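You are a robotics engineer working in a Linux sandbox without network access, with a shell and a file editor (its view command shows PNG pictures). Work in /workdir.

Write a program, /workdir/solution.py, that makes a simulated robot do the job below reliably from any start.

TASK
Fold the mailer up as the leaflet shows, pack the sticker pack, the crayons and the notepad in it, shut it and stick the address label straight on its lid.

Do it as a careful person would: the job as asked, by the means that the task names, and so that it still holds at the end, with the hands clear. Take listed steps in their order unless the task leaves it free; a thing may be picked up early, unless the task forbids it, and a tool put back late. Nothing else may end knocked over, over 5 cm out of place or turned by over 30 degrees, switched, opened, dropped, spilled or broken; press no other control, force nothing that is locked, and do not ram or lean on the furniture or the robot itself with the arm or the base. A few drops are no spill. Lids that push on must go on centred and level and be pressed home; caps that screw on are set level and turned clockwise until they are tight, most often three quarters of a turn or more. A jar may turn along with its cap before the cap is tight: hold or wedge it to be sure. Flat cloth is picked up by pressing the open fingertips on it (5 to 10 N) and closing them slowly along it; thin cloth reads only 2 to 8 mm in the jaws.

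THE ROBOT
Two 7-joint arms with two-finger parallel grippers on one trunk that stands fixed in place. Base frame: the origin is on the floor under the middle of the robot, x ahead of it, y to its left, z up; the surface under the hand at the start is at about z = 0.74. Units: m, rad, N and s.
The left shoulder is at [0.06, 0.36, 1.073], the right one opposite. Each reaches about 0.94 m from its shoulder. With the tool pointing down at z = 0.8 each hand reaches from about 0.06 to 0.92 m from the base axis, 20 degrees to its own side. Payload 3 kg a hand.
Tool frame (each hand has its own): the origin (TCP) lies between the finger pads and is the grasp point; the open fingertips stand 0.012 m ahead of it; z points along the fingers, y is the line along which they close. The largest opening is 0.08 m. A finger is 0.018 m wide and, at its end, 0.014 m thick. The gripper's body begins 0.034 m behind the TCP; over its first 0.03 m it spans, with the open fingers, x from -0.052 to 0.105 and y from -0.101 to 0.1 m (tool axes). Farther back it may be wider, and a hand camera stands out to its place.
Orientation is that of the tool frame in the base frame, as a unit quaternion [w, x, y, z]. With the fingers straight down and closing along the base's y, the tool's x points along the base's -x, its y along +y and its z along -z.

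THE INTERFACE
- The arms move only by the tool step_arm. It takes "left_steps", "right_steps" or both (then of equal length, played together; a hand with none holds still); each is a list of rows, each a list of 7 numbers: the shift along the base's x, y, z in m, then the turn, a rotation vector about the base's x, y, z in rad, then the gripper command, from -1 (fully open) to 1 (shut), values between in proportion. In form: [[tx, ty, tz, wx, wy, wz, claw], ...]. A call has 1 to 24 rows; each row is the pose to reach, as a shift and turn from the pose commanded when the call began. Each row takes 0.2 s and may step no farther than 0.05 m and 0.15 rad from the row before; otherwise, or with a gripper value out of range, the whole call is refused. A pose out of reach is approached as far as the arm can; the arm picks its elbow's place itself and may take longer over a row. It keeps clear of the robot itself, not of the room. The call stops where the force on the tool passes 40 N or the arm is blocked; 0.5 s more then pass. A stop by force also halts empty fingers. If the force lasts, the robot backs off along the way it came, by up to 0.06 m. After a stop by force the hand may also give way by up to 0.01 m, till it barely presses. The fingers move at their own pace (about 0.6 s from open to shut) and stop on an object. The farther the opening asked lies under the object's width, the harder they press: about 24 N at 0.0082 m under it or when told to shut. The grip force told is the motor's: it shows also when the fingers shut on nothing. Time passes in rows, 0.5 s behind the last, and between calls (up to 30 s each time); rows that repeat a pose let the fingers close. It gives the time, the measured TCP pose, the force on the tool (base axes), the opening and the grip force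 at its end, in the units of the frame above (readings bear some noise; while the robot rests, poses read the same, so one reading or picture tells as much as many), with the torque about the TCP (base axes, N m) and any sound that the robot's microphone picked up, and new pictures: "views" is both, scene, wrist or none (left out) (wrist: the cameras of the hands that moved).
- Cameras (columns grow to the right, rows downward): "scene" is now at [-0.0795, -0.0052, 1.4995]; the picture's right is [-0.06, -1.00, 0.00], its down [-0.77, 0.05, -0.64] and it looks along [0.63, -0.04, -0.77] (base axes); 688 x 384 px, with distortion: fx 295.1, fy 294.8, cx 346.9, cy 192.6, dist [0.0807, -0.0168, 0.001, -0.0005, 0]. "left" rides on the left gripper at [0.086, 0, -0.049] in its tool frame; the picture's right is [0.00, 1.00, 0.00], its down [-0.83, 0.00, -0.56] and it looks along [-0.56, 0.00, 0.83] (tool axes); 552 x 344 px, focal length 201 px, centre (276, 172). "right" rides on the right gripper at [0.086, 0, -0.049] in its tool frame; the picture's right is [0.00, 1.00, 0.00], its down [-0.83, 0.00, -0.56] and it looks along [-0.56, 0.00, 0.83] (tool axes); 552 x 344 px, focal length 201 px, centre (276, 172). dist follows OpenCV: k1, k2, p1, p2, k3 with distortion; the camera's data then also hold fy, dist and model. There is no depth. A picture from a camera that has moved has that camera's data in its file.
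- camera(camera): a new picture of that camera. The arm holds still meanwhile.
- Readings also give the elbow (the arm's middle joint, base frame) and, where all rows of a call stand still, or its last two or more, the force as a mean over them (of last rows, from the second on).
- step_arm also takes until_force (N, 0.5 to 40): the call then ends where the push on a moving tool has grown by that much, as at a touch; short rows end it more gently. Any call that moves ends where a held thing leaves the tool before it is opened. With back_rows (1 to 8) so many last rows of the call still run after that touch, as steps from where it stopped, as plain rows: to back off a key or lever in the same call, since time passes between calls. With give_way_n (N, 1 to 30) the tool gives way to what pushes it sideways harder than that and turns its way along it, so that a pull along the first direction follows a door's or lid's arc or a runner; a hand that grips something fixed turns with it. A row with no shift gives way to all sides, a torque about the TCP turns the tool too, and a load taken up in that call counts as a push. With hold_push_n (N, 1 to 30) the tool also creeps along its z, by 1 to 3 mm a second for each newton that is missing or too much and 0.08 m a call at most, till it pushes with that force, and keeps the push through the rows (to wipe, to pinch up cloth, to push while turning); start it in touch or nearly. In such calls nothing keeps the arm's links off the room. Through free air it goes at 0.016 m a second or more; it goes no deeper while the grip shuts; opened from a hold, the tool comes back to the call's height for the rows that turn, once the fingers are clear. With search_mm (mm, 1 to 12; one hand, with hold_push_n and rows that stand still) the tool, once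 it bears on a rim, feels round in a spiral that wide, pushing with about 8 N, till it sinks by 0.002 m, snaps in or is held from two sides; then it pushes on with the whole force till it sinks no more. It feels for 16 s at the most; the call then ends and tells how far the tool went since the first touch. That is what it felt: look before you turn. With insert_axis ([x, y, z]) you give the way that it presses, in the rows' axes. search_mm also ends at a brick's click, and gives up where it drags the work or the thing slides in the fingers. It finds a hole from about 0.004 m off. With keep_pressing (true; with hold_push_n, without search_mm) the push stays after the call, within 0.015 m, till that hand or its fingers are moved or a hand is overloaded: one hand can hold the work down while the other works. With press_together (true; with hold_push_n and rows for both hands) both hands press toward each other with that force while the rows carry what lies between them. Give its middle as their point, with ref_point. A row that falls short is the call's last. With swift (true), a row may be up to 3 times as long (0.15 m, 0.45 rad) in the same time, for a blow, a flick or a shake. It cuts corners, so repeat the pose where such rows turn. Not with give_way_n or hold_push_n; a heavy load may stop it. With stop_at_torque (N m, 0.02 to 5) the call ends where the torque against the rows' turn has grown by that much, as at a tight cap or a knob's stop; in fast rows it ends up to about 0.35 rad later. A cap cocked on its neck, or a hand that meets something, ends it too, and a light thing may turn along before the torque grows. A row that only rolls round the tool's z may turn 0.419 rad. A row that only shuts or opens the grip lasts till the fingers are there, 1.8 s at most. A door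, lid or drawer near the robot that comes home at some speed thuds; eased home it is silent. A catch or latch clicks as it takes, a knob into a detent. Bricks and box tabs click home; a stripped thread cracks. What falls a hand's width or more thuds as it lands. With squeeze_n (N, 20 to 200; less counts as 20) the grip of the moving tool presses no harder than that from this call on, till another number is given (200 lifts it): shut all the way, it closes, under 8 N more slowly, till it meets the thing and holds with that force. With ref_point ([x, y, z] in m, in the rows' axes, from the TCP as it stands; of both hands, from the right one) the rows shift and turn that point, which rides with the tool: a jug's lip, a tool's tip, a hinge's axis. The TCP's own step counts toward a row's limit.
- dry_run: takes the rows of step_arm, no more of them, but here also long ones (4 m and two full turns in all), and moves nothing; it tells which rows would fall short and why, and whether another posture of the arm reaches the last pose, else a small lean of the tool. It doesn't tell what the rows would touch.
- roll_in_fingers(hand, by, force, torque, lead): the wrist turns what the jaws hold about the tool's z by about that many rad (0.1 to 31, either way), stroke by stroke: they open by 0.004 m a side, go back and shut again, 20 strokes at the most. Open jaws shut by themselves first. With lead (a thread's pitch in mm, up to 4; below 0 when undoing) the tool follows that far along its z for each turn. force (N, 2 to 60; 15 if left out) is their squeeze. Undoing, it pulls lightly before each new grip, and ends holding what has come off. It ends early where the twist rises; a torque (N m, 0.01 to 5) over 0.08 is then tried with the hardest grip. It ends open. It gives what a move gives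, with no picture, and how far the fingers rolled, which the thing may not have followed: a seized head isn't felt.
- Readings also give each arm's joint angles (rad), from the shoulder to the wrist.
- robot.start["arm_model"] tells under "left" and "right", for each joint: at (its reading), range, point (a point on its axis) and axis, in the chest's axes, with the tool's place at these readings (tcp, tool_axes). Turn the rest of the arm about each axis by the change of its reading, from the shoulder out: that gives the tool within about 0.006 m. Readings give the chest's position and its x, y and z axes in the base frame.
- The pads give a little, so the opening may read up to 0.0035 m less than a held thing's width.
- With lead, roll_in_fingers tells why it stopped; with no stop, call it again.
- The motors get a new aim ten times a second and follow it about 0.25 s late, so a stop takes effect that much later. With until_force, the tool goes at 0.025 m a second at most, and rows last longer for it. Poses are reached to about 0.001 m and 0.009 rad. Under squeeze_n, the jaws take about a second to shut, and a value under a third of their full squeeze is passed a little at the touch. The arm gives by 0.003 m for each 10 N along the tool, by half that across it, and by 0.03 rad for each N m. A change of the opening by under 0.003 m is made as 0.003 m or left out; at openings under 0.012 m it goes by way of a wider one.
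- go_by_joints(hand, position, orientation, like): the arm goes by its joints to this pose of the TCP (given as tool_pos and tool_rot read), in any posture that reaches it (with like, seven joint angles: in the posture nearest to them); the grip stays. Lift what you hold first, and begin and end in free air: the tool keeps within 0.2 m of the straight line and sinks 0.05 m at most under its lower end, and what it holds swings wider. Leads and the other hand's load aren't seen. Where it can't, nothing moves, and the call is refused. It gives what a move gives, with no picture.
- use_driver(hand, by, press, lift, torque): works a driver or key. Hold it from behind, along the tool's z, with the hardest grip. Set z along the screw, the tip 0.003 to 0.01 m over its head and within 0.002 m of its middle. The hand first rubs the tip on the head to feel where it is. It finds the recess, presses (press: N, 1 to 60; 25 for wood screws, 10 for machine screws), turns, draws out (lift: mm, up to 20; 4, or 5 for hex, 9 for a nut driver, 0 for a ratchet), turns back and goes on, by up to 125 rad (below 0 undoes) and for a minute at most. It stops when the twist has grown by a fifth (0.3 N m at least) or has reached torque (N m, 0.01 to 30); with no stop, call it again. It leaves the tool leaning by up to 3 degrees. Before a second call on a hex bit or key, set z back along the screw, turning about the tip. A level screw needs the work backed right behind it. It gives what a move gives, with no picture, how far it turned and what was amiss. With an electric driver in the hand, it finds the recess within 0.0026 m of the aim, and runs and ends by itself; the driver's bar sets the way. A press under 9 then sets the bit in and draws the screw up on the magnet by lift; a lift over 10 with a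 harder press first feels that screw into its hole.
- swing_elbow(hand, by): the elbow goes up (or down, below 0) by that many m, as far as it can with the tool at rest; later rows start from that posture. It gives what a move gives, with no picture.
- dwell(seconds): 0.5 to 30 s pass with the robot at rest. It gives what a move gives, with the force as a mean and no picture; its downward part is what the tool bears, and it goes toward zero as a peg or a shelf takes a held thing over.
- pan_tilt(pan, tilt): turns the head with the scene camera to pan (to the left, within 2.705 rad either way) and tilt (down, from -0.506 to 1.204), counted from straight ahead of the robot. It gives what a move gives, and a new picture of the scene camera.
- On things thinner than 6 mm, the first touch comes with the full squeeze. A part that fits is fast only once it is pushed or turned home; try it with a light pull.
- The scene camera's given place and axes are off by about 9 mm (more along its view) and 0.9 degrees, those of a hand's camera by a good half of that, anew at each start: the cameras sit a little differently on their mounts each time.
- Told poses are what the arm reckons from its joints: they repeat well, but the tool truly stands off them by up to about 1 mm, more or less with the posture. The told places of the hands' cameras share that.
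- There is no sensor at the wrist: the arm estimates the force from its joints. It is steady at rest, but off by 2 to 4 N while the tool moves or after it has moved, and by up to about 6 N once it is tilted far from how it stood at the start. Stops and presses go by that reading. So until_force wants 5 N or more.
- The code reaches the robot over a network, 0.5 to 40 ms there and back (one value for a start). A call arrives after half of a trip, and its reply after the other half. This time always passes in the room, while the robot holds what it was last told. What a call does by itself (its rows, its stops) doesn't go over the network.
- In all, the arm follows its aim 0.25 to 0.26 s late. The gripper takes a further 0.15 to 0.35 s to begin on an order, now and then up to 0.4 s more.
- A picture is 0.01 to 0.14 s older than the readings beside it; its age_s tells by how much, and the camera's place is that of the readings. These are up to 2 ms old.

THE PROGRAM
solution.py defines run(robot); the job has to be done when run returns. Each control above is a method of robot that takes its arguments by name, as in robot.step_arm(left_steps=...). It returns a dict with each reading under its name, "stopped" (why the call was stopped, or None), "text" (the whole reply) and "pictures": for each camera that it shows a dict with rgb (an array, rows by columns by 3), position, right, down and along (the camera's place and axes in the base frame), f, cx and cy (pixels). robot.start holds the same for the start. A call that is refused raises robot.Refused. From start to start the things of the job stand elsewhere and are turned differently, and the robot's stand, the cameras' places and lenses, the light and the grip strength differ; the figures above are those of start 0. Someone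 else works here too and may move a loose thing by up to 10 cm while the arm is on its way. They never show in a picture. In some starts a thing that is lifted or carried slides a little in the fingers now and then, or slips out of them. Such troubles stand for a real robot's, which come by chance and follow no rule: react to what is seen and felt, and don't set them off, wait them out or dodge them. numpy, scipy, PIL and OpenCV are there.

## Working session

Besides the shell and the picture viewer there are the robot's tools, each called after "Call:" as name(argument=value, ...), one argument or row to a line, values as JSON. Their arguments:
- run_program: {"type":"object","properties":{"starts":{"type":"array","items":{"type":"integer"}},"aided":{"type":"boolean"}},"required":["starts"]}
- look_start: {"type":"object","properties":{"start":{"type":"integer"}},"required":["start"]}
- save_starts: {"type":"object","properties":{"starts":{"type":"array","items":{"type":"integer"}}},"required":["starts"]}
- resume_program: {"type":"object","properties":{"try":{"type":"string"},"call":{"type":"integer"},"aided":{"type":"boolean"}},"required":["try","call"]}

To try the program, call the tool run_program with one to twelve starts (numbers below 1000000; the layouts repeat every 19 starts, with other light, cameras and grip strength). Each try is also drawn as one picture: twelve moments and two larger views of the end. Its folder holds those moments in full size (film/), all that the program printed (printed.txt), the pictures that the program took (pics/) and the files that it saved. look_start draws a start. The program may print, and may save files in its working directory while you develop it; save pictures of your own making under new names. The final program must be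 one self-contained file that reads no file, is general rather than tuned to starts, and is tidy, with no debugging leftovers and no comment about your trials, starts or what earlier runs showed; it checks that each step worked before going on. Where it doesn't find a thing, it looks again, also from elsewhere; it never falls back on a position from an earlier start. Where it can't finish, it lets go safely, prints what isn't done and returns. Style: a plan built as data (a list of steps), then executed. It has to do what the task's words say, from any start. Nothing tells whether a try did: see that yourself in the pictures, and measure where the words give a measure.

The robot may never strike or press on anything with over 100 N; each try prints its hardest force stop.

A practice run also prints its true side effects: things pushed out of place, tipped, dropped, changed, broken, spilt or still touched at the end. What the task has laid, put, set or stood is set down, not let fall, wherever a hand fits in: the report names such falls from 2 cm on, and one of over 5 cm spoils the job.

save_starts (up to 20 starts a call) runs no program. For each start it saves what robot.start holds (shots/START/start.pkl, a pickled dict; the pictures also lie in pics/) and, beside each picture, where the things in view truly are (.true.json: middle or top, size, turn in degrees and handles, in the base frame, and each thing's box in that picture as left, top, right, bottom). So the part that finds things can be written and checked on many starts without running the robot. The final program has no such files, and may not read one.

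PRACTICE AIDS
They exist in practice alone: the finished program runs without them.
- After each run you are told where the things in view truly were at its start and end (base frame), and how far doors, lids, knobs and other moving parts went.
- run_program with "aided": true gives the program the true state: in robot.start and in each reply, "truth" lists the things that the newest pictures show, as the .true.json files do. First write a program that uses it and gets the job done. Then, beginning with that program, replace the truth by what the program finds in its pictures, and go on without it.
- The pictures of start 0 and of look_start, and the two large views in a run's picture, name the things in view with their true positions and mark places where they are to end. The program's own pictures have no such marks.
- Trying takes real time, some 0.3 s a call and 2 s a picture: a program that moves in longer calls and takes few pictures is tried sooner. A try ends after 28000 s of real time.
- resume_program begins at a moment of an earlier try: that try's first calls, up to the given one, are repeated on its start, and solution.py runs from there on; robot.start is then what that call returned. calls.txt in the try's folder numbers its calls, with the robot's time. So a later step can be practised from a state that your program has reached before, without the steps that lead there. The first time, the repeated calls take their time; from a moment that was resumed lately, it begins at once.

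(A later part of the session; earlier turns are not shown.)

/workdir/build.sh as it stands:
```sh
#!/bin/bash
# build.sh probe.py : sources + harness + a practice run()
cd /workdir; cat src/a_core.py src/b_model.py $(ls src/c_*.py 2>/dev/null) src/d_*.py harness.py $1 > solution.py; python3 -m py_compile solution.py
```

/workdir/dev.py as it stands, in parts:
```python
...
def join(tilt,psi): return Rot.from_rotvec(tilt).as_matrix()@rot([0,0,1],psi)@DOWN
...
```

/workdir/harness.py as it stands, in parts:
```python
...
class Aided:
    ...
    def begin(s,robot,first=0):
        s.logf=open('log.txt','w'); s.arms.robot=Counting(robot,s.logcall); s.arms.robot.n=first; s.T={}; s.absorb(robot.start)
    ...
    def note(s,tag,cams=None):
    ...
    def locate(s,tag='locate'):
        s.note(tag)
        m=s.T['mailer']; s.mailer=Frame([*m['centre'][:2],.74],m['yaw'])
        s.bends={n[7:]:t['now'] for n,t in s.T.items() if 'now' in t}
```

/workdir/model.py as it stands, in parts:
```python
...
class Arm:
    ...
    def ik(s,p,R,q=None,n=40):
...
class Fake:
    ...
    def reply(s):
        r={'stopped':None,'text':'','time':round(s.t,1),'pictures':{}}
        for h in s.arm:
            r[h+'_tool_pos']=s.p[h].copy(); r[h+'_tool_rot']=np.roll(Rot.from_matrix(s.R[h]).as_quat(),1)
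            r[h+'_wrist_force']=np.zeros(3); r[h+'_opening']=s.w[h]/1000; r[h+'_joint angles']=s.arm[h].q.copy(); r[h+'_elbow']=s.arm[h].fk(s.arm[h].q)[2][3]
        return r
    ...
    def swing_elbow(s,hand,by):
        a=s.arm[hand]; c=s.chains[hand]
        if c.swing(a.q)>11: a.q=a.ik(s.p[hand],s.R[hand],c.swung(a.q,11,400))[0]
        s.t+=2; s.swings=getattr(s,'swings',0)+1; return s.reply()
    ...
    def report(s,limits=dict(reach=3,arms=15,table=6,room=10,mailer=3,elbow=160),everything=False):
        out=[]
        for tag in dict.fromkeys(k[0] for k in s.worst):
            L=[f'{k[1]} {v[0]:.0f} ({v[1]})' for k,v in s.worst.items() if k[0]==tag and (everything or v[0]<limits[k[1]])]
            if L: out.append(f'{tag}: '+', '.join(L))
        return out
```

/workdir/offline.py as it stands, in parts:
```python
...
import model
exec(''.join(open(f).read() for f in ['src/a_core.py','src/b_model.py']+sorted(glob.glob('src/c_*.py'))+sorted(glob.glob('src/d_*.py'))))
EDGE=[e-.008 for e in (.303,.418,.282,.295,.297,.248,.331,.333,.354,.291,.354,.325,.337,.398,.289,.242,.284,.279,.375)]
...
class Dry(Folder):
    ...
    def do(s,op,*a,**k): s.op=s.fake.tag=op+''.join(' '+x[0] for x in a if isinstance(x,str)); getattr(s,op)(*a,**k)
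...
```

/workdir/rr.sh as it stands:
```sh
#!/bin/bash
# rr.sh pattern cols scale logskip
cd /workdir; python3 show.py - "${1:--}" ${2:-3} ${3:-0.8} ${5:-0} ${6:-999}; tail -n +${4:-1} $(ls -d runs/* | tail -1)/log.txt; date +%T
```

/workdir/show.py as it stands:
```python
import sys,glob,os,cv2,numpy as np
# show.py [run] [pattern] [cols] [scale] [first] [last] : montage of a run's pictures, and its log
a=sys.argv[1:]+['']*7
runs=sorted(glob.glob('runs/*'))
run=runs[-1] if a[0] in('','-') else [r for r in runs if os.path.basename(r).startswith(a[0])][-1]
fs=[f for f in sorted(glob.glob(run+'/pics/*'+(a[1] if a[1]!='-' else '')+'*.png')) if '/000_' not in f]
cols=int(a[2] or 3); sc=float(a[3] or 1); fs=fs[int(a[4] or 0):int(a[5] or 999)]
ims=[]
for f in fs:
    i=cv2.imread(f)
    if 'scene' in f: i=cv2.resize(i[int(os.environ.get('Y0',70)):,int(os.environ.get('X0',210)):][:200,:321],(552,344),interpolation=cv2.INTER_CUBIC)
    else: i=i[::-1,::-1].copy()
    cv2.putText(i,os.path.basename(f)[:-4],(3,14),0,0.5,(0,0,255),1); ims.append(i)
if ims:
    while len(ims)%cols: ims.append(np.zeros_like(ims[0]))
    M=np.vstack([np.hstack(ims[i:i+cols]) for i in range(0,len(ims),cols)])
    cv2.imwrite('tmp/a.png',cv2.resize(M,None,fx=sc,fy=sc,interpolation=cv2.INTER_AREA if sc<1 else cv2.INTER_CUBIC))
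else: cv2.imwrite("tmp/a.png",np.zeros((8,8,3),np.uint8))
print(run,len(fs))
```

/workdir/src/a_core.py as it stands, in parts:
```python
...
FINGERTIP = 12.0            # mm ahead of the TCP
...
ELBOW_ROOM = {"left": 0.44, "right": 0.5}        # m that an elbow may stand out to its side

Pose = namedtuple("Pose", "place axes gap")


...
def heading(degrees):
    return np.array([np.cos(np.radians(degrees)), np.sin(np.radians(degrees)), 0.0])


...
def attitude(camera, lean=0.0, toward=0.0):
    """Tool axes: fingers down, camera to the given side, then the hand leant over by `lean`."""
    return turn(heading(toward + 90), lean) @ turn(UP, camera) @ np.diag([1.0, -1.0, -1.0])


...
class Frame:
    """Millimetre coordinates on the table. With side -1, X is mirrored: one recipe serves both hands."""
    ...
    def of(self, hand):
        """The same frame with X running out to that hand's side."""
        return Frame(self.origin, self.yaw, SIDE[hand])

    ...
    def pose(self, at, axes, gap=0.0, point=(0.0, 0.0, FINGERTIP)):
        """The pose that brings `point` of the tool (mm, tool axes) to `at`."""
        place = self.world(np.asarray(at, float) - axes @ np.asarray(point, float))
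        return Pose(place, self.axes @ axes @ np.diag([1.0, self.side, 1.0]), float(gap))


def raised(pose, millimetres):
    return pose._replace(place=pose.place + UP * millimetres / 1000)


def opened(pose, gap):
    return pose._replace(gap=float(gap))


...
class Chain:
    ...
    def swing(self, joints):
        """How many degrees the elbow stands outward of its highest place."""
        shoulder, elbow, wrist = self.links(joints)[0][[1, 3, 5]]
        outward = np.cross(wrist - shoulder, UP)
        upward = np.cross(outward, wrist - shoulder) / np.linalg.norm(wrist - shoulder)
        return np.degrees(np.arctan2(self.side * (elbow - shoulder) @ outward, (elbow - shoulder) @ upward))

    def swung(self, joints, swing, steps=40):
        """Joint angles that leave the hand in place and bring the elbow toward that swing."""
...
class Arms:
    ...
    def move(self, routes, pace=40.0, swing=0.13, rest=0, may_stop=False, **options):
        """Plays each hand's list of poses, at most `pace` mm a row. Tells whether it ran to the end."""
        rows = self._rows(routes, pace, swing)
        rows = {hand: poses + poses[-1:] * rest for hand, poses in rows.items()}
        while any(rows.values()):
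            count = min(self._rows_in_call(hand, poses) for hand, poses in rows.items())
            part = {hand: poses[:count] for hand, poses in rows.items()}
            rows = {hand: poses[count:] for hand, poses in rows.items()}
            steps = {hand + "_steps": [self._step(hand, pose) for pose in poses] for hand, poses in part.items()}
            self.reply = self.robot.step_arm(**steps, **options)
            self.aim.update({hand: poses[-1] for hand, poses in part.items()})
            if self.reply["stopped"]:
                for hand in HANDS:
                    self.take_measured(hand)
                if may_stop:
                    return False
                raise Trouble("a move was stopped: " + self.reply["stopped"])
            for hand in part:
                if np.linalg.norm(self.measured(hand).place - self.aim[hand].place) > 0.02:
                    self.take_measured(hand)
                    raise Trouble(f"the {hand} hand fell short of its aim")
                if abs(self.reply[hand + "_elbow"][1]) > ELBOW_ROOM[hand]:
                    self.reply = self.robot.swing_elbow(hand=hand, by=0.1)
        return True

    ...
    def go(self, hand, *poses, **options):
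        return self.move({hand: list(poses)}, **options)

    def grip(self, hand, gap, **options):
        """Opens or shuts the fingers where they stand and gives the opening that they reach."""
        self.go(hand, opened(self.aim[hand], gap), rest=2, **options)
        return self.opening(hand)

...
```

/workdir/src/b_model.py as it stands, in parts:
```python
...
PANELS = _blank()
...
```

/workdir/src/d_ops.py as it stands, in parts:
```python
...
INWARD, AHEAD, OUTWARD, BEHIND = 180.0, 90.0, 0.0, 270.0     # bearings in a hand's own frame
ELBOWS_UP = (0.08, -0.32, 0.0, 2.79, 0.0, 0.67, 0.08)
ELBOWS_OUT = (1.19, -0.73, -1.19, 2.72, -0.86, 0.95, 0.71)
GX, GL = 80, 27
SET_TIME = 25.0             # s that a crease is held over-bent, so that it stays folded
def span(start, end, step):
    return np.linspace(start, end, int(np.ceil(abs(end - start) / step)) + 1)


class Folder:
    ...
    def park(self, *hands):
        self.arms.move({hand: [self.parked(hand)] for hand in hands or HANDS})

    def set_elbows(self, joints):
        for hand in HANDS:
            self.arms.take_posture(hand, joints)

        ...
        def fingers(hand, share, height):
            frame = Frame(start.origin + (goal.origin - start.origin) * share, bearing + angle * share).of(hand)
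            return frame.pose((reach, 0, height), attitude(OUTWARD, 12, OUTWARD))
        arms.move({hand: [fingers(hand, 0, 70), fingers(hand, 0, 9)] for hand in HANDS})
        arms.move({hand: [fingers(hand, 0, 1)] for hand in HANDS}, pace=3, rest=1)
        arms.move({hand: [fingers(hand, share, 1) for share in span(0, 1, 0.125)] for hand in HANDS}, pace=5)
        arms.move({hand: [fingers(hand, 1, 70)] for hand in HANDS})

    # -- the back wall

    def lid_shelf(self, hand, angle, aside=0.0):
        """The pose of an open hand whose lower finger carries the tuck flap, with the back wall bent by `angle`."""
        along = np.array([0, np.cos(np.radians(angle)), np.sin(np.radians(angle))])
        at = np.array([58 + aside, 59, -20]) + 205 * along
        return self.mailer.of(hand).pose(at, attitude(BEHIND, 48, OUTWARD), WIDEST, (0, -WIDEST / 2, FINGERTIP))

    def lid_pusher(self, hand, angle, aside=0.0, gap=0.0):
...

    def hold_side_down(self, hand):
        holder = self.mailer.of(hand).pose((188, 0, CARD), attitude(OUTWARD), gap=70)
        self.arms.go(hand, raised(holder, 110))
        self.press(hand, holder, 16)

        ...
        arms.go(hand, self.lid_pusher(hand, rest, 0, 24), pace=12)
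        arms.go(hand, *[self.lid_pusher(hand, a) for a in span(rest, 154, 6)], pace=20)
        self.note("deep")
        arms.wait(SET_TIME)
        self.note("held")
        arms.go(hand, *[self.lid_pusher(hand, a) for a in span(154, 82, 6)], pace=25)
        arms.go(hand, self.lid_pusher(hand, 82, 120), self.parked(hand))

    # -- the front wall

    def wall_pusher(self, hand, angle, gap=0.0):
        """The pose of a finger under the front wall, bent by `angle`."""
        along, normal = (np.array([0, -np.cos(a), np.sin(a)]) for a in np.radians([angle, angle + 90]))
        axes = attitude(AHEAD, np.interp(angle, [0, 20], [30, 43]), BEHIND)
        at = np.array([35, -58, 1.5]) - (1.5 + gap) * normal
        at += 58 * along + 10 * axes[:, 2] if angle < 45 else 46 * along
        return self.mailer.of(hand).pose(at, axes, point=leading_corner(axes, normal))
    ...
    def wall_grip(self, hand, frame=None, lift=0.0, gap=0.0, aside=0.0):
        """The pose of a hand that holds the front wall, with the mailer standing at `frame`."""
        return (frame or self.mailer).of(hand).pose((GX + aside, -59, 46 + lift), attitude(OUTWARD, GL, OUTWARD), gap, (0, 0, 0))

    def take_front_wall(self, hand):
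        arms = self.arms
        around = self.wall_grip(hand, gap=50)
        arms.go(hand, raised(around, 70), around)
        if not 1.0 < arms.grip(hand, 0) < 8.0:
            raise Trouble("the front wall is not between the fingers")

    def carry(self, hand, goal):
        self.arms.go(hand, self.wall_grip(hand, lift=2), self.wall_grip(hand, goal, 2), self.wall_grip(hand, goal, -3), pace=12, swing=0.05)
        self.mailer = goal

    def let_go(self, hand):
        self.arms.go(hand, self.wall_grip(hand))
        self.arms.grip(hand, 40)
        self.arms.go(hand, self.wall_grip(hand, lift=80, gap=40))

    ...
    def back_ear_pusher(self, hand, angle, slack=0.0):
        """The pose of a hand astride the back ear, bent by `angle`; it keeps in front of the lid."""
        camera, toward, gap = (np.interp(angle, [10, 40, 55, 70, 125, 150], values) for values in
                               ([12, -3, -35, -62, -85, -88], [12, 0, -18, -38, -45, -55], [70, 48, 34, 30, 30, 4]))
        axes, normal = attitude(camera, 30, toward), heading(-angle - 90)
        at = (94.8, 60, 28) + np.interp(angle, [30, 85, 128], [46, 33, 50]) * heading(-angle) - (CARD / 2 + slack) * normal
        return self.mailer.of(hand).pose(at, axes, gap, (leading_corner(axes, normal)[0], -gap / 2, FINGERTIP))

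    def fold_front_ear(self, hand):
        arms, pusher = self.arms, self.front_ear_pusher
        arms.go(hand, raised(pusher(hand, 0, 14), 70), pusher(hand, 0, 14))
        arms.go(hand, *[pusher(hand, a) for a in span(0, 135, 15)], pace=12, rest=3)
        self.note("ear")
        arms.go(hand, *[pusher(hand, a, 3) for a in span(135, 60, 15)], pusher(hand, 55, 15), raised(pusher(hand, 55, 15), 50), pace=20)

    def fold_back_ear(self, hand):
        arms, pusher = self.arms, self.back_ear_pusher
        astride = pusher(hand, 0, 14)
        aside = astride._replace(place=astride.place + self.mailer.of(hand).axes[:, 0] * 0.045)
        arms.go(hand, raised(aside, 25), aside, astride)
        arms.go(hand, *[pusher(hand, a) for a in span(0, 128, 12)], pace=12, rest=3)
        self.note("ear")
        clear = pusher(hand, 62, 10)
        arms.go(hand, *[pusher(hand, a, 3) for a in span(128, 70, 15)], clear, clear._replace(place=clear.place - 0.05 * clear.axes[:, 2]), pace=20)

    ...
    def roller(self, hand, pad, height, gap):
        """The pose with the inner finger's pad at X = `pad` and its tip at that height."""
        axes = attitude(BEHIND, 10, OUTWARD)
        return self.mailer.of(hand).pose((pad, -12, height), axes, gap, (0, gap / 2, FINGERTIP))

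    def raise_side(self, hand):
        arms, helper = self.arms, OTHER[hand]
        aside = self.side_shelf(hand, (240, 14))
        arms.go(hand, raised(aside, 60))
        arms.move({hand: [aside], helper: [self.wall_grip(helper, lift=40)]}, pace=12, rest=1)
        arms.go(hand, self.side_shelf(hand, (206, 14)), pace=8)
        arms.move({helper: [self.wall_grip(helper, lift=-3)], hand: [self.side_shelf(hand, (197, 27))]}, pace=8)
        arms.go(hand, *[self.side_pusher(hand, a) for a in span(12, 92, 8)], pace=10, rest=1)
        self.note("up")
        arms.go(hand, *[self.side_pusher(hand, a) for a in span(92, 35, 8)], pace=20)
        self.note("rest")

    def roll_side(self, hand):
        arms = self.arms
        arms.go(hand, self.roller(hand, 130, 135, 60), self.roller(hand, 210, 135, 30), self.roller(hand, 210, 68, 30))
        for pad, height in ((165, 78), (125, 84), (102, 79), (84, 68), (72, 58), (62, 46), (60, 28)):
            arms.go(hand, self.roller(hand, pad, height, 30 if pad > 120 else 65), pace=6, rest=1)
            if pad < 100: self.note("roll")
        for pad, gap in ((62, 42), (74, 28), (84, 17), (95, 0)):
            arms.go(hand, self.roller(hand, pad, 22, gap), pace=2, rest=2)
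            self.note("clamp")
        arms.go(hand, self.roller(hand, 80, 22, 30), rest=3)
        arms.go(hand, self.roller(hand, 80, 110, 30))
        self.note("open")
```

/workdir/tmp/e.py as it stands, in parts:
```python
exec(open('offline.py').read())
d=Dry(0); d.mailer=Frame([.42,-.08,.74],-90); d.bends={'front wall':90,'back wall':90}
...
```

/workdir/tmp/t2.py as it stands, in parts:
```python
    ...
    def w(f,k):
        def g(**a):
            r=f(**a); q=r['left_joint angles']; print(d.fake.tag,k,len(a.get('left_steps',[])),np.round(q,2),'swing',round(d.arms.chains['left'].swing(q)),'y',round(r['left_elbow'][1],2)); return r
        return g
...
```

```bash
cd /workdir; python3 - <<'E'
s=open('src/a_core.py').read()
s=s.replace('''                if abs(self.reply[hand + "_elbow"][1]) > ELBOW_ROOM[hand]:
''','''                strayed = self.chains[hand].swing(np.array(self.reply[hand + "_joint angles"])) < -ELBOW_SWING
                if strayed or abs(self.reply[hand + "_elbow"][1]) > ELBOW_ROOM[hand]:
''')
s=s.replace('''
Pose = namedtuple("Pose"''','''ELBOW_SWING = 15.0          # degrees that an elbow may swing in toward the other arm

Pose = namedtuple("Pose"''',1)
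open('src/a_core.py','w').write(s)
s=open('model.py').read()
s=s.replace("if c.swing(a.q)>11: a.q=a.ik(s.p[hand],s.R[hand],c.swung(a.q,11,400))[0]","if abs(c.swing(a.q))>10: a.q=a.ik(s.p[hand],s.R[hand],c.swung(a.q,10*np.sign(c.swing(a.q)),400))[0]")
open('model.py','w').write(s)
s=open('src/d_ops.py').read()
s=s.replace('''        axes, normal = attitude(camera, 30, toward), heading(-angle - 90)
        at = (94.8, 60, 28) +''','''        axes, normal = attitude(camera, np.interp(angle, [110, 150], [30, 24]), toward), heading(-angle - 90)
        at = (94.8, 60, 28) +''')
s=s.replace('''span(0, 128, 12)], pace=12, rest=3)''','''span(0, EAR, 12)], pace=12, rest=3)''').replace("span(128, 70, 15)], clear,","span(EAR, 85, 15)], clear,").replace("clear = pusher(hand, 62, 10)","clear = pusher(hand, 78, 10)")
s=s.replace("GX, GL = 80, 27","GX, GL, EAR = 80, 27, 170")
s=s.replace("span(0, 135, 15)], pace=12, rest=3)","span(0, 150, 15)], pace=12, rest=3)").replace("span(135, 60, 15)], pusher(hand, 55, 15), raised(pusher(hand, 55, 15), 50)","span(150, 75, 15)], pusher(hand, 68, 15), raised(pusher(hand, 68, 15), 50)")
open('src/d_ops.py','w').write(s)
E
cat > tmp/t.py <<'E'
exec(open('offline.py').read())
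d=Dry(0); d.mailer=Frame([.42,-.08,.74],-90); d.bends={'front wall':90,'back wall':80,'lid':9}
d.do('park'); d.do('set_elbows',ELBOWS_UP)
try: d.do('take_front_wall','right')
except Trouble: pass
d.hide=tuple(n for n in PANELS if n.startswith('left') and 'wing' not in n)
for a in span(0,170,10):
    d.fake.tag=f'{a:.0f}'; d.arms.go('left',d.back_ear_pusher('left',a))
    r=d.fake.reply(); print(np.round(r['left_joint angles'],1),np.round(d.arms.chains['left'].swing(r['left_joint angles'])),d.fake.report(everything=True)[-1])
E
python3 tmp/t.py
```

```text
[ 0.3  0.4  0.2  2.4  1.2  0.4 -2.4] 6.0 0: reach 14 (l j4), arms 147 (bar/bar), table 21 (l cam), room 40 (l cam/tray), mailer 19 (l slab/m left lid wing), elbow 278 ()
[ 0.3  0.4  0.2  2.4  1.3  0.4 -2.4] 6.0 10: reach 36 (l j4), arms 147 (bar/bar), table 20 (l cam), room 47 (l cam/tray), mailer 19 (l slab/m left lid wing), elbow 368 ()
[ 0.3  0.4  0.3  2.4  1.4  0.4 -2.4] 7.0 20: reach 36 (l j4), arms 142 (bar/bar), table 20 (l cam), room 60 (l slab/tray), mailer 18 (l slab/m left lid wing), elbow 370 ()
[ 0.4  0.4  0.3  2.4  1.5  0.3 -2.4] 7.0 30: reach 36 (l j4), arms 136 (cap/bar), table 20 (l cam), room 59 (l slab/tray), mailer 17 (l slab/m left lid wing), elbow 373 ()
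[ 0.4  0.4  0.3  2.4  1.6  0.3 -2.4] 8.0 40: reach 37 (l j4), arms 127 (cap/bar), table 20 (l cam), room 59 (l slab/tray), mailer 15 (l slab/m left lid wing), elbow 378 ()
[ 0.4  0.5  0.3  2.3  1.9  0.2 -2.4] 9.0 50: reach 37 (l j4), arms 117 (cap/bar), table 20 (l cam), room 50 (l slab/tray), mailer 17 (l slab/m left lid wing), elbow 381 ()
[ 0.5  0.5  0.3  2.3  2.3  0.1 -2.4] 7.0 60: reach 32 (l j5), arms 107 (cap/cap), table 22 (l cam), room 50 (l slab/tray), mailer 10 (l slab/m front wall), elbow 392 ()
[ 0.7  0.5  0.1  2.2  2.7  0.1 -2.4] 2.0 70: reach 11 (l j5), arms 79 (slab/box), table 25 (l cam), room 62 (l slab/tray), mailer 11 (l slab/m front wall), elbow 413 ()
[ 0.8  0.5  0.   2.2  2.7  0.1 -2.3] 1.0 80: reach 9 (l j5), arms 71 (slab/box), table 26 (l cam), room 74 (l slab/tray), mailer 19 (l slab/m front wall), elbow 440 ()
[ 0.8  0.5 -0.   2.2  2.7  0.1 -2.3] -0.0 90: reach 7 (l j5), arms 65 (slab/box), table 26 (l cam), room 80 (l slab/tray), mailer 20 (l slab/m front wall), elbow 449 ()
[ 0.9  0.5 -0.1  2.1  2.8  0.1 -2.2] -2.0 100: reach 6 (l j5), arms 57 (slab/box), table 28 (l cam), room 89 (l slab/tray), mailer 22 (l slab/m front wall), elbow 458 ()
[ 1.   0.5 -0.1  2.1  2.8  0.1 -2.1] -3.0 110: reach 6 (l j5), arms 49 (slab/box), table 30 (l cam), room 99 (l slab/tray), mailer 23 (l slab/m front wall), elbow 467 ()
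[ 1.   0.6 -0.1  2.1  2.7 -0.  -1.9] -3.0 120: reach 7 (l j5), arms 33 (cap/cap), table 31 (l slab), room 109 (l slab/tray), mailer 23 (l cam/m front wall), elbow 475 ()
[ 1.   0.6 -0.1  2.   2.7 -0.1 -1.9] -3.0 130: reach 9 (l j5), arms 17 (cap/cap), table 33 (l slab), room 114 (l slab/tray), mailer 19 (l cam/m front wall), elbow 483 ()
[ 1.   0.6 -0.1  2.   2.7 -0.1 -1.8] -3.0 140: reach 11 (l j5), arms 6 (cap/cap), table 35 (l slab), room 113 (l slab/tray), mailer 13 (l cam/m front wall), elbow 489 ()
[ 1.   0.7 -0.1  1.9  2.6 -0.2 -1.8] -3.0 150: reach 13 (l j5), arms -2 (cap/cap), table 38 (l slab), room 111 (l slab/tray), mailer 6 (l cam/m front wall), elbow 492 ()
[ 1.   0.7 -0.   1.9  2.6 -0.2 -1.8] -2.0 160: reach 14 (l j5), arms -6 (cap/cap), table 38 (l slab), room 109 (l slab/tray), mailer -1 (l cam/m front wall), elbow 491 ()
[ 0.9  0.7 -0.   1.9  2.6 -0.2 -1.8] -1.0 170: reach 15 (l j5), arms -7 (cap/cap), table 38 (l slab), room 107 (l slab/tray), mailer -1 (l box/m lid), elbow 489 ()
```

```bash
cd /workdir; python3 - <<'E'
s=open('src/d_ops.py').read()
s=s.replace("axes = attitude(BEHIND, 10, OUTWARD)","axes = attitude(BEHIND, RL, OUTWARD)").replace("GX, GL, EAR = 80, 27, 170","GX, GL, EAR, RL, UPTO = 80, 0, 170, 0, 75")
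s=s.replace("span(12, 92, 8)","span(12, UPTO, 8)").replace("span(92, 35, 8)","span(UPTO, 28, 8)")
open('src/d_ops.py','w').write(s)
E
cat > tmp/t.py <<'E'
exec(open('offline.py').read())
def pre(d,h,sw):
    a=d.fake.arm[h]; a.q=d.arms.chains[h].swung(a.q,sw,400); a.q=a.ik(d.fake.p[h],d.fake.R[h],a.q)[0]
for X,gl,gx,rl,sw in ((.42,0,80,0,0),(.42,0,80,0,15),(.42,-6,80,-5,15),(.42,0,70,0,25),(.48,0,70,0,0),(.48,0,70,0,15),(.48,0,70,0,25)):
  GL,GX,RL=gl,gx,rl
  for y,work,hold in ((-.08,'left','right'),(0.01,'right','left')):
    d=Dry(0); d.mailer=Frame([X,y,.74],-90); d.bends={'front wall':90,'back wall':85}
    d.do('park'); d.do('set_elbows',ELBOWS_UP); pre(d,'left',sw); pre(d,'right',sw)
    d.fake.worst={}
    try: d.do('take_front_wall',hold)
    except Trouble: pass
    r=d.fake.reply(); q=r[hold+'_joint angles']
    d.hide=tuple(n for n in PANELS if n.startswith(work) and 'wing' not in n)
    d.do('raise_side',work); d.do('roll_side',work)
    r=d.fake.reply()
    print(X,gl,gx,rl,sw,work,np.round(q,1),np.round(r[hold+'_elbow'][1],2),np.round(r[work+'_joint angles'],1),np.round(r[work+'_elbow'][1],2),'|',' ; '.join(d.fake.report(dict(reach=3,arms=25,table=3,room=-100,mailer=3,elbow=160))))
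E
python3 tmp/t.py
```

```text
0.42 0 80 0 0 left [ 0.5  0.2  0.   2.8 -0.1  0.1 -0.9] -0.28 [ 1.   0.2 -0.2  2.4  0.1  0.5  0.7] 0.25 | roll_side l>roll: arms 7 (slab/box) ; roll_side l>clamp: arms 9 (slab/box)
0.42 0 80 0 0 right [ 0.6  0.3  0.1  2.7 -0.2  0.2 -0.7] 0.26 [ 0.9  0.1 -0.2  2.6  0.   0.5  0.6] -0.28 | roll_side r>roll: arms 7 (box/slab) ; roll_side r>clamp: arms 9 (box/slab)
0.42 0 80 0 15 left [ 1.3  0.3 -0.5  2.8  0.7  0.2 -1.5] -0.22 [ 1.5  0.3 -0.7  2.4  0.4  0.5  0.5] 0.22 | roll_side l: arms -11 (bar/bar) ; roll_side l>roll: arms -49 (bar/bar) ; roll_side l>clamp: arms -48 (bar/bar)
0.42 0 80 0 15 right [ 1.3  0.3 -0.5  2.7  0.6  0.2 -1.3] 0.2 [ 2.3 -0.7 -1.8  2.5 -1.   0.8  1.4] -0.45 | roll_side r>roll: arms 7 (box/slab) ; roll_side r>clamp: arms 9 (box/slab)
0.42 -6 80 -5 15 left [ 1.2  0.3 -0.5  2.8  0.2  0.2 -1.1] -0.23 [ 1.5  0.3 -0.7  2.4  0.2  0.6  0.6] 0.21 | raise_side l: arms 24 (slab/l7) ; raise_side l>up: arms 24 (slab/l7) ; roll_side l: arms 18 (slab/l7) ; roll_side l>roll: arms -18 (bar/cap) ; roll_side l>clamp: arms -17 (bar/cap)
0.42 -6 80 -5 15 right [ 1.3  0.3 -0.5  2.6  0.2  0.3 -1. ] 0.21 [ 2.4 -0.7 -1.8  2.5 -1.1  0.9  1.4] -0.45 | raise_side r: arms 24 (l7/slab) ; raise_side r>up: arms 24 (l7/slab) ; roll_side r: arms 18 (l7/slab) ; roll_side r>roll: arms -0 (box/slab) ; roll_side r>clamp: arms -3 (l6/slab)
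0.42 0 70 0 25 left [ 2.7 -0.4 -2.3  2.7 -1.   0.3 -0.2] -0.39 [ 1.5  0.3 -0.7  2.4  0.4  0.5  0.5] 0.22 | take_front_wall r: elbow 145 () ; raise_side l: elbow 127 () ; roll_side l>roll: arms -0 (slab/box) ; roll_side l>clamp: arms -0 (slab/box)
0.42 0 70 0 25 right [ 1.2  0.3 -0.3  2.6  0.4  0.2 -1.1] 0.21 [ 1.3  0.1 -0.6  2.6  0.2  0.5  0.6] -0.27 | take_front_wall l: elbow 147 () ; roll_side r>roll: arms -10 (cap/bar) ; roll_side r>clamp: arms -9 (cap/bar)
0.48 0 70 0 0 left [ 0.4  0.3  0.1  2.6 -0.1  0.2 -1. ] -0.28 [ 1.   0.3 -0.3  2.3  0.2  0.6  0.6] 0.23 | roll_side l>roll: arms -0 (slab/box) ; roll_side l>clamp: arms -0 (slab/box)
0.48 0 70 0 0 right [ 0.5  0.4  0.1  2.5 -0.2  0.3 -0.8] 0.26 [ 0.9  0.2 -0.3  2.4  0.1  0.5  0.5] -0.26 | roll_side r>roll: arms 0 (box/slab) ; roll_side r>clamp: arms 0 (box/slab)
0.48 0 70 0 15 left [ 1.2  0.4 -0.5  2.6  0.7  0.3 -1.5] -0.21 [ 2.6 -0.9 -1.9  2.2 -1.1  1.   1.4] 0.42 | raise_side l: reach 0 (l j1), elbow 147 () ; raise_side l>up: reach 2 (l j1) ; roll_side l: reach 0 (l j1) ; roll_side l>roll: arms -0 (slab/box) ; roll_side l>clamp: arms -0 (slab/box)
0.48 0 70 0 15 right [ 1.2  0.4 -0.4  2.5  0.5  0.3 -1.3] 0.19 [ 2.4 -0.7 -1.9  2.3 -1.   0.9  1.3] -0.45 | raise_side r: reach 2 (r j1) ; roll_side r>roll: arms 0 (box/slab) ; roll_side r>clamp: arms 0 (box/slab)
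0.48 0 70 0 25 left [ 2.7 -0.5 -2.3  2.6 -1.   0.4 -0.3] -0.4 [ 1.2  0.3 -0.5  2.3  0.3  0.6  0.5] 0.21 | take_front_wall r: elbow 145 () ; raise_side l: elbow 141 () ; roll_side l>roll: arms -0 (slab/box) ; roll_side l>clamp: arms -0 (slab/box)
0.48 0 70 0 25 right [ 1.1  0.4 -0.4  2.5  0.5  0.3 -1.2] 0.2 [ 1.3  0.3 -0.7  2.4  0.3  0.5  0.4] -0.23 | take_front_wall l: elbow 150 () ; roll_side r: arms 9 (bar/bar) ; roll_side r>roll: arms -25 (cap/bar) ; roll_side r>clamp: arms -24 (cap/bar)
```

```bash
cd /workdir; python3 - <<'E'
s=open('src/d_ops.py').read()
s=s.replace('''        around = self.wall_grip(hand, gap=50)
        arms.go(hand, raised(around, 70), around)
''','''        around = self.wall_grip(hand, gap=50)
        before = around._replace(place=around.place - self.mailer.axes[:, 1] * 0.012)
        aside = before._replace(place=before.place + self.mailer.of(hand).axes[:, 0] * 0.09)
        arms.go(hand, raised(aside, 50), raised(before, 50), around)
''')
s=s.replace("(pad, -12, height)","(pad, -6, height)")
s=s.replace('''        arms.go(hand, self.roller(hand, 80, 22, 30), rest=3)
        arms.go(hand, self.roller(hand, 80, 110, 30))''','''        arms.grip(hand, 50)
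        arms.go(hand, self.roller(hand, 70, 120, 50), may_stop=True)''')
s=s.replace("((62, 42), (74, 28), (84, 17), (95, 0))","((62, 42), (74, 28), (83, 18), (95, 0))")
open('src/d_ops.py','w').write(s)
E
cat > tmp/t.py <<'E'
exec(open('offline.py').read())
d=Dry(0); d.mailer=Frame([.374,-.078,.74],-93); d.bends={'front wall':81,'back wall':84,'lid':10}
d.do('park'); d.do('set_elbows',ELBOWS_UP); d.fake.worst={}
d.do('hold_side_down','right')
d.hide=tuple(n for n in PANELS if n.startswith('left') and 'wing' not in n)
d.do('fold_back_ear','left'); print(np.round(d.fake.reply()['left_joint angles'],1)); d.do('fold_front_ear','left'); print(np.round(d.fake.reply()['left_joint angles'],1))
d.arms.go('right',raised(d.arms.aim['right'],100))
try: d.do('take_front_wall','right')
except Trouble: pass
print(np.round(d.fake.reply()['right_joint angles'],1))
d.do('carry','right',Frame([.44,-.09,.74],-90))
d.do('raise_side','left'); d.do('roll_side','left')
print('\n'.join(d.fake.report(dict(reach=5,arms=25,table=6,room=10,mailer=8,elbow=160))))
E
python3 tmp/t.py
```

```text
[ 1.3  0.3 -0.4  2.5  2.4  0.2 -1.9]
[ 1.2  0.1 -0.4  2.7  0.5  0.2 -0.1]
[ 2.4 -0.5 -2.1  2.8 -1.3  0.4  0.1]
hold_side_down r: reach 3 (r j4)
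fold_back_ear l: reach 2 (l j5), mailer -2 (l cap/m tuck flap)
fold_back_ear l>ear: mailer -2 (l cap/m tuck flap)
fold_front_ear l>ear: reach 3 (r j4)
take_front_wall r: reach 0 (r j4)
carry r: mailer -7 (r l7/m tuck flap)
raise_side l: table 5 (l slab)
roll_side l>roll: arms 9 (slab/box)
roll_side l>clamp: arms 11 (slab/box), mailer 7 (l box/m tuck flap)
```

```bash
cd /workdir; cat > tmp/p.py <<'E'
class J(Aided,Folder): pass
def run(robot):
    global GX
    j=J(robot); j.begin(robot,132); a=j.arms; j.quiet=True
    j.locate('BACK'); j.cams=('scene',)
    GX=40
    j.take_front_wall('right')
    j.carry('right',Frame([.45,-.10,.74],-90)); j.let_go('right'); GX=80
    a.go('right',j.mailer.of('right').pose((190,-60,130),attitude(OUTWARD)))
    j.park(); j.set_elbows(ELBOWS_UP); j.locate('carried')
    j.hold_side_down('right'); j.cams=('scene','right'); j.joints=('left',)
    j.fold_back_ear('left'); j.joints=(); j.note('back ear'); j.fold_front_ear('left'); j.note('ears')
    a.go('right',raised(a.aim['right'],100)); j.take_front_wall('right'); a.go('right',j.wall_grip('right',lift=-3)); j.note('pinched')
    j.raise_side('left'); j.cams=('right',); j.roll_side('left')
    j.let_go('right'); j.cams=('scene','left','right'); j.locate('END')
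E
./build.sh tmp/p.py
```

```text
(no output)
```

Call:
resume_program(
  try="039_start0",
  call=132,
  aided=true,
)

```text
start 0: the program ran to its end; ended at 354 s after 97 calls; force stops 0; side effects: none; picture: runs/043_start0/film.png
truly, at the start (base frame, m): mailer middle [0.471, -0.109, 0.741], turned -103.0 degrees; sticker pack middle [0.639, 0.254, 0.752], turned -17.0 degrees; mailer inside top [0.475, -0.11, 0.743], turned -103.0 degrees; crayons middle [0.662, 0.329, 0.753], turned -15.0 degrees; notepad middle [0.616, 0.176, 0.752], turned -18.0 degrees; address label middle [0.531, -0.439, 0.815], turned -89.0 degrees; order tray middle [0.64, 0.255, 0.745], turned -17.0 degrees; mailer left inner wall middle [0.516, 0.078, 0.741], turned to 0.0 degrees (shut 90.0, open 0.0); mailer right wall top middle [0.434, -0.264, 0.741], turned to 0.0 degrees (shut 90.0, open 0.0); mailer right outer wall middle [0.441, -0.233, 0.741], turned to -0.0 degrees (shut 90.0, open 0.0); mailer right back ear middle [0.527, -0.247, 0.741], turned to 0.0 degrees (shut 90.0, open 0.0); mailer right inner wall middle [0.426, -0.295, 0.741], turned to 0.0 degrees (shut 90.0, open 0.0); mailer left wall top middle [0.508, 0.047, 0.741], turned to 0.0 degrees (shut 90.0, open 0.0); mailer right front ear middle [0.358, -0.206, 0.741], turned to -0.0 degrees (shut 90.0, open 0.0); mailer right lid wing middle [0.616, -0.255, 0.741], turned to 0.0 degrees (shut 90.0, open 0.0); label feeder middle [0.572, -0.438, 0.777], turned -89.0 degrees
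truly, at the end (base frame, m): mailer middle [0.472, -0.101, 0.741], turned -89.0 degrees; sticker pack middle [0.64, 0.252, 0.752], turned -17.0 degrees; mailer inside top [0.476, -0.101, 0.743], turned -89.0 degrees; crayons middle [0.662, 0.328, 0.753], turned -15.0 degrees; notepad middle [0.613, 0.167, 0.752], turned -19.0 degrees; address label middle [0.531, -0.439, 0.815], turned -89.0 degrees; mailer left inner wall middle [0.471, 0.013, 0.809], turned to 64.7 degrees (shut 90.0, open 0.0); mailer left lid wing middle [0.547, 0.008, 0.857], turned to 0.0 degrees (shut 90.0, open 0.0); mailer left wall top middle [0.471, 0.035, 0.789], turned to 29.0 degrees (shut 90.0, open 0.0); mailer left front ear middle [0.433, -0.002, 0.773], turned to 79.5 degrees (shut 90.0, open 0.0); mailer right front ear middle [0.41, -0.223, 0.769], turned to -0.8 degrees (shut 90.0, open 0.0); mailer left back ear middle [0.511, -0.004, 0.774], turned to 86.1 degrees (shut 90.0, open 0.0); mailer left outer wall middle [0.471, 0.016, 0.764], turned to 49.7 degrees (shut 90.0, open 0.0); mailer front wall middle [0.409, -0.102, 0.77], turned to 81.3 degrees (shut 90.0, open 0.0); mailer lid middle [0.548, -0.1, 0.855], turned to 8.4 degrees (shut 90.0, open 0.0); mailer right lid wing middle [0.549, -0.209, 0.857], turned to 1.1 degrees (shut 90.0, open 0.0)
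truly, parts that move: mailer left inner wall turns from 90 (shut) to 0 (open) degrees: 0 at the start, 0 to 113.3 on the way, 64.7 at the end; mailer right wall top turns from 90 (shut) to 0 (open) degrees: 0 at the start, -0.4 to 0 on the way, -0.2 at the end; mailer right outer wall turns from 90 (shut) to 0 (open) degrees: -0 at the start, -0 to 0.4 on the way, 0.3 at the end; mailer right back ear turns from 90 (shut) to 0 (open) degrees: 0 at the start, -1 to 0 on the way, -0.9 at the end; mailer right inner wall turns from 90 (shut) to 0 (open) degrees: 0 at the start, 0 to 0.4 on the way, 0.2 at the end; mailer left wall top turns from 90 (shut) to 0 (open) degrees: 0 at the start, 0 to 58.3 on the way, 29 at the end; mailer right front ear turns from 90 (shut) to 0 (open) degrees: -0 at the start, -0.9 to -0 on the way, -0.8 at the end; mailer right lid wing turns from 90 (shut) to 0 (open) degrees: 0 at the start, 0 to 1.2 on the way, 1.1 at the end
```

```bash
cd /workdir; ./rr.sh right 4 0.5
```

```text
runs/043_start0 18
  #135 BACK: bw~84 bw~85 L=10 | l -330,430,190 F 2,0,-2 o0 e36 | r 330,430,190 F 1,0,0 o0 e37 emax 0.00
  #153 carried: bw~79 bw~79 [mailer [ 1 17  1] yaw 0 tilt 0] L=9 FW=81 | l -430,-20,190 F 0,-0,0 o0 e36 | r 230,-20,190 F 0,1,0 o0 e36 emax 0.36
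      161 step_arm 280.6 [ 0.2 -0.2 -0.   2.7  0.2  0.6 -0.3] 0 y0.36
      162 step_arm 281.8 [ 0.3 -0.  -0.   2.7  0.4  0.5 -0.8] 0 y0.34
      163 step_arm 282.9 [ 0.3  0.1  0.   2.5  0.7  0.5 -1.3] 0 y0.32
      164 step_arm 284.0 [ 0.3  0.3  0.1  2.4  0.8  0.5 -1.8] 2 y0.30
      165 step_arm 285.7 [ 0.3  0.6  0.3  2.2  1.   0.4 -2.2] 8 y0.28
      166 step_arm 287.6 [ 0.3  0.5  0.4  2.3  1.5  0.2 -2.2] 12 y0.26
      167 step_arm 288.9 [ 0.4  0.6  0.4  2.2  1.9  0.1 -2.2] 13 y0.25
      168 step_arm 290.5 [ 0.6  0.6  0.2  2.   2.4  0.  -2.2] 6 y0.21
      169 step_arm 292.2 [ 0.8  0.7  0.1  1.9  2.4 -0.1 -1.7] 2 y0.16
      170 step_arm 294.9 [ 0.7  0.8  0.2  1.7  2.4 -0.4 -1.7] 9 y0.16
  #172 ear: [mailer [-1  1  1] yaw 0 tilt 0] LBE=162 BW=72 L=9 FW=91 | l -44,41,25 F -2,-0,3 o3 e16 | r 187,1,4 F -2,-1,12 o70 e32 emax 0.36
      173 step_arm 297.7 [ 0.8  0.4 -0.   2.2  2.2  0.  -1.8] -0 y0.21
  #175 back ear: bw~72 bw~72 [mailer [-1  1  2] yaw 0 tilt 0] LBE=88 | l -122,2,71 F 1,-0,0 o30 e21 | r 187,1,4 F -1,-1,12 o70 e32 emax 0.21
  #179 ear: [mailer [0 4 2] yaw -1 tilt 0] LBE=88 FW=80 BW=72 | l -71,-24,36 F -1,-0,-1 o0 e16 | r 188,1,4 F -0,-0,11 o70 e32 emax 0.20
  #182 ears: bw~73 bw~71 [mailer [0 4 2] yaw -1 tilt 0] LFE=78 LBE=88 | l -143,-29,84 F -1,-1,-1 o0 e22 | r 188,1,4 F -0,-0,12 o70 e32 emax 0.22
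  #188 pinched: bw~73 [mailer [ 0 -1  1] yaw 0 tilt 0] LFE=77 FW=90 LBE=88 | l -143,-29,84 F -2,1,-1 o0 e22 | r 79,-59,34 F 3,-1,8 o3 e29 emax 0.22
  #196 up: bw~76 bw~73 [mailer [1 2 1] yaw -1 tilt 0] LIW=4 LWT=4 LOW=84 LFE=89 FW=89 LBE=88 L=8 | l -77,-9,94 F -2,1,-2 o60 e22 | r 80,-58,34 F 2,3,7 o3 e29 emax 0.30
  #199 rest: bw~75 [mailer [0 1 1] yaw 0 tilt 0] LFE=85 LOW=40 FW=90 LBE=88 | l -132,-29,78 F 1,-1,-2 o79 e25 | r 80,-58,34 F 2,2,8 o3 e29 emax 0.25
  #206 roll: bw~73 [mailer [2 0 1] yaw 0 tilt 0] LWT=58 LOW=90 LIW=16 LFE=90 LBE=99 FW=90 | l -118,-6,69 F -3,-1,1 o64 e20 | r 80,-59,33 F 2,1,5 o3 e29 emax 0.25
  #208 roll: bw~73 [mailer [2 0 1] yaw 0 tilt 0] LWT=57 LOW=91 LIW=37 LFE=97 LBE=101 FW=90 | l -105,-5,62 F -5,-1,10 o64 e19 | r 80,-59,33 F 2,1,5 o3 e29 emax 0.19
  #210 roll: bw~73 [mailer [2 0 1] yaw 0 tilt 0] LWT=38 LIW=82 LOW=90 LFE=90 LBE=95 FW=90 | l -94,-6,48 F -1,1,4 o65 e18 | r 80,-59,33 F 2,1,5 o3 e29 emax 0.18
  #212 roll: bw~73 [mailer [1 0 1] yaw 0 tilt 0] LOW=89 LIW=99 LWT=36 LFE=90 LBE=90 FW=90 | l -90,-6,32 F 2,1,8 o65 e17 | r 80,-59,33 F 2,1,5 o3 e29 emax 0.17
  #214 clamp: [mailer [-2  0  1] yaw 0 tilt 0] LIW=104 LOW=89 LWT=34 LFE=89 LBE=89 FW=89 BW=75 | l -81,-6,26 F 0,-1,8 o43 e16 | r 78,-59,33 F -4,2,4 o3 e29 emax 0.16
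  #216 clamp: [mailer [-2  0  1] yaw 1 tilt 0] LIW=111 LOW=89 LWT=34 LFE=90 LBE=89 FW=89 BW=76 | l -84,-6,25 F 4,-1,5 o35 e16 | r 78,-59,33 F -3,2,4 o3 e29 emax 0.16
  #218 clamp: [mailer [-4 -1  1] yaw 1 tilt 0] LIW=112 LOW=89 LWT=35 LFE=90 LBE=89 FW=89 BW=76 | l -87,-7,25 F 9,-2,4 o32 e16 | r 77,-59,33 F -7,2,3 o3 e29 emax 0.16
  #220 clamp: [mailer [-4 -1  1] yaw 1 tilt 0] LIW=113 LOW=89 LWT=37 LFE=90 LBE=89 FW=89 BW=77 | l -89,-7,25 F 10,-3,4 o29 e16 | r 76,-59,33 F -8,2,3 o3 e29 emax 0.16
  #223 open: bw~78 [mailer [-1 -1  2] yaw 0 tilt 0] LIW=65 FW=90 LWT=29 LFE=86 LBE=86 LOW=50 | l -96,-7,120 F -2,-0,-0 o50 e21 | r 79,-59,33 F -0,0,7 o3 e29 emax 0.21
  #229 END: bw~76 bw~77 [mailer [0 5 1] yaw 1 tilt 0] LIW=65 LWT=29 LFE=80 LBE=86 LOW=50 FW=81 L=8 | l -95,-6,120 F -2,-0,0 o50 e21 | r 80,-59,114 F -1,1,-1 o40 e33 emax 0.21
13:36:49
```

```bash
cd /workdir; python3 show.py - right 3 0.7 1 4;  cp tmp/a.png tmp/b.png; grep -h -o '"name": "mailer tuck[^}]*' runs/043_start0/pics/*.json | head -3; ls runs/043_start0/pics | head -8; ls runs/043_start0/film
```

```text
runs/043_start0 3
161_scene.json
161_scene.png
162_left.json
162_left.png
163_right.json
163_right.png
182_scene.json
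182_scene.png
00_246s.png
01_247s.png
02_271s.png
03_288s.png
04_295s.png
05_298s.png
06_308s.png
07_313s.png
08_325s.png
09_327s.png
10_354s.png
11_354s.png
```

View /workdir/runs/043_start0/film.png

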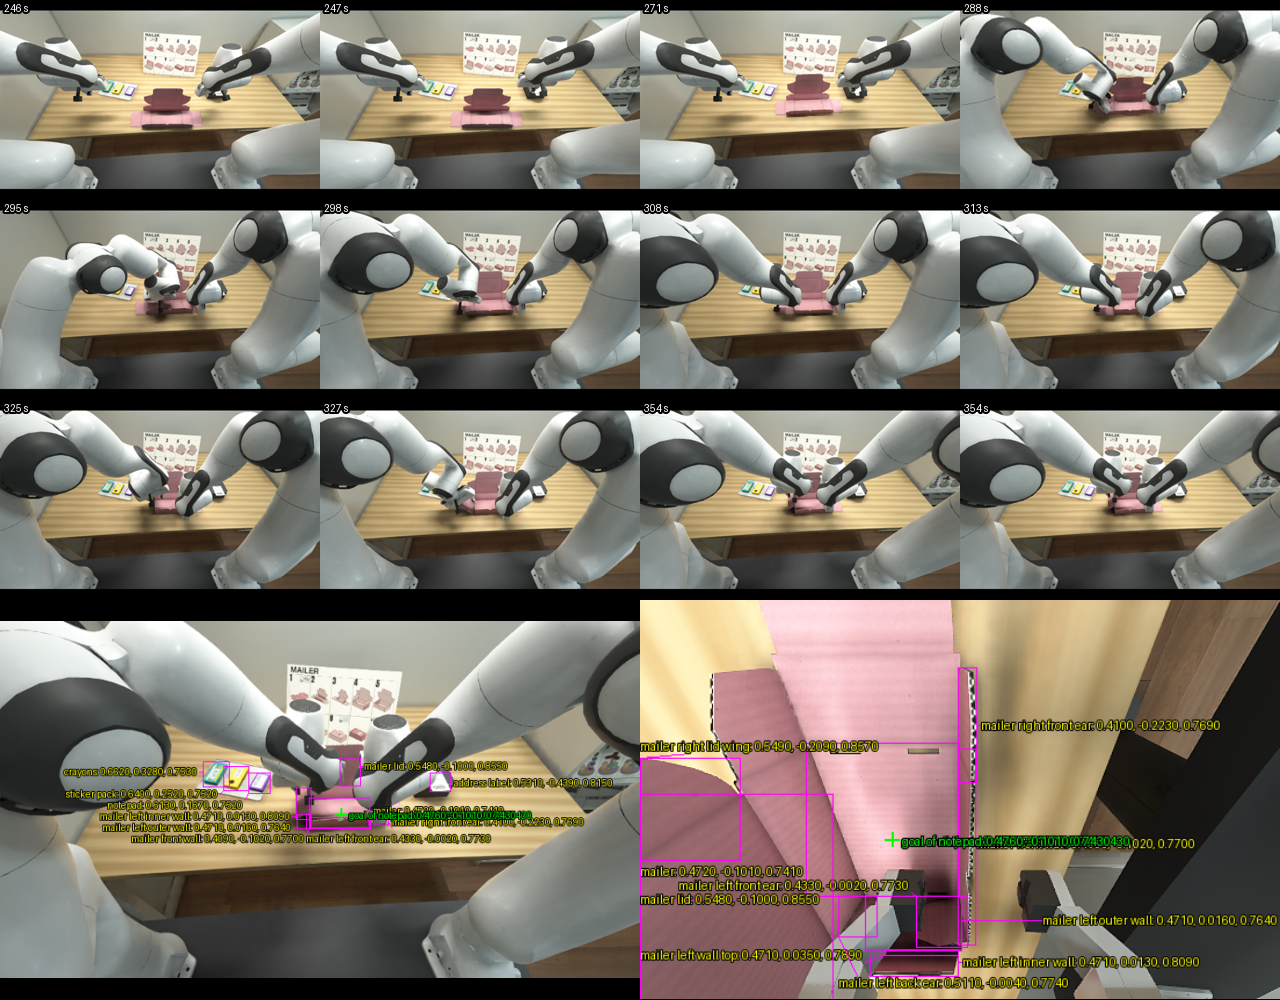

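```bash
cd /workdir; python3 - <<'E'
s=open('src/d_ops.py').read()
s=s.replace('''    def roll_side(self, hand):
        arms = self.arms
        arms.go(hand, self.roller(hand, 130, 135, 60), self.roller(hand, 210, 135, 30), self.roller(hand, 210, 68, 30))
''','''    def square_back_wall(self, hand):
        """Pushes the lid from behind, so that the back wall stands as upright as its crease allows."""
        arms = self.arms
        def behind(angle, out):
            at = (out, 59 + 195 * np.cos(np.radians(angle)), 195)
            return self.mailer.of(hand).pose(at, attitude(BEHIND, 42, OUTWARD), point=(9, 14, FINGERTIP))
        arms.go(hand, opened(raised(arms.aim[hand], 50), 40), behind(95, 165), behind(68, 150), behind(68, 55))
        arms.go(hand, behind(103, 55), pace=12, rest=2)
        self.note("squared")
        arms.go(hand, behind(80, 55), pace=12)
        arms.go(hand, behind(80, 165))
        self.note("left")

    def roll_side(self, hand):
        arms = self.arms
        arms.go(hand, self.roller(hand, 215, 150, 30), self.roller(hand, 210, 68, 30))
''')
open('src/d_ops.py','w').write(s)
E
cat > tmp/t.py <<'E'
exec(open('offline.py').read())
d=Dry(0); d.mailer=Frame([.467,-.10,.74],-90); d.bends={'front wall':90,'back wall':75,'lid':9}
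d.do('park'); d.do('set_elbows',ELBOWS_UP); d.fake.worst={}
try: d.do('take_front_wall','right')
except Trouble: pass
d.hide=tuple(n for n in PANELS if n.startswith('left') and 'wing' not in n)
d.do('raise_side','left'); d.do('square_back_wall','left'); d.do('roll_side','left')
print('\n'.join(d.fake.report(dict(reach=5,arms=25,table=6,room=10,mailer=8,elbow=160))))
E
python3 tmp/t.py; cat > tmp/p.py <<'E'
class J(Aided,Folder): pass
def run(robot):
    j=J(robot); j.begin(robot,197); a=j.arms; j.quiet=True
    j.mailer=Frame([.467,-.101,.74],-90); j.cams=('scene','right')
    a.aim['right']=j.wall_grip('right',lift=-3)
    j.square_back_wall('left'); j.cams=('right',); j.roll_side('left')
    j.let_go('right'); j.cams=('scene','left','right'); j.locate('END')
E
./build.sh tmp/p.py; sed -n 195,200p runs/043_start0/calls.txt;  python3 - <<'E'
import json
for t in json.load(open('/workdir/runs/043_start0/pics/161_scene.true.json'))['things'] if False else []: pass
E
ls runs/043_start0/pics | grep true | head -2
```

```text
raise_side l: table 5 (l slab)
roll_side l>roll: arms 9 (slab/box)
roll_side l>clamp: arms 11 (slab/box)
195 325.2 s camera
196 325.2 s camera
197 327.2 s step_arm
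198 327.2 s camera
199 327.2 s camera
200 328.3 s step_arm
```

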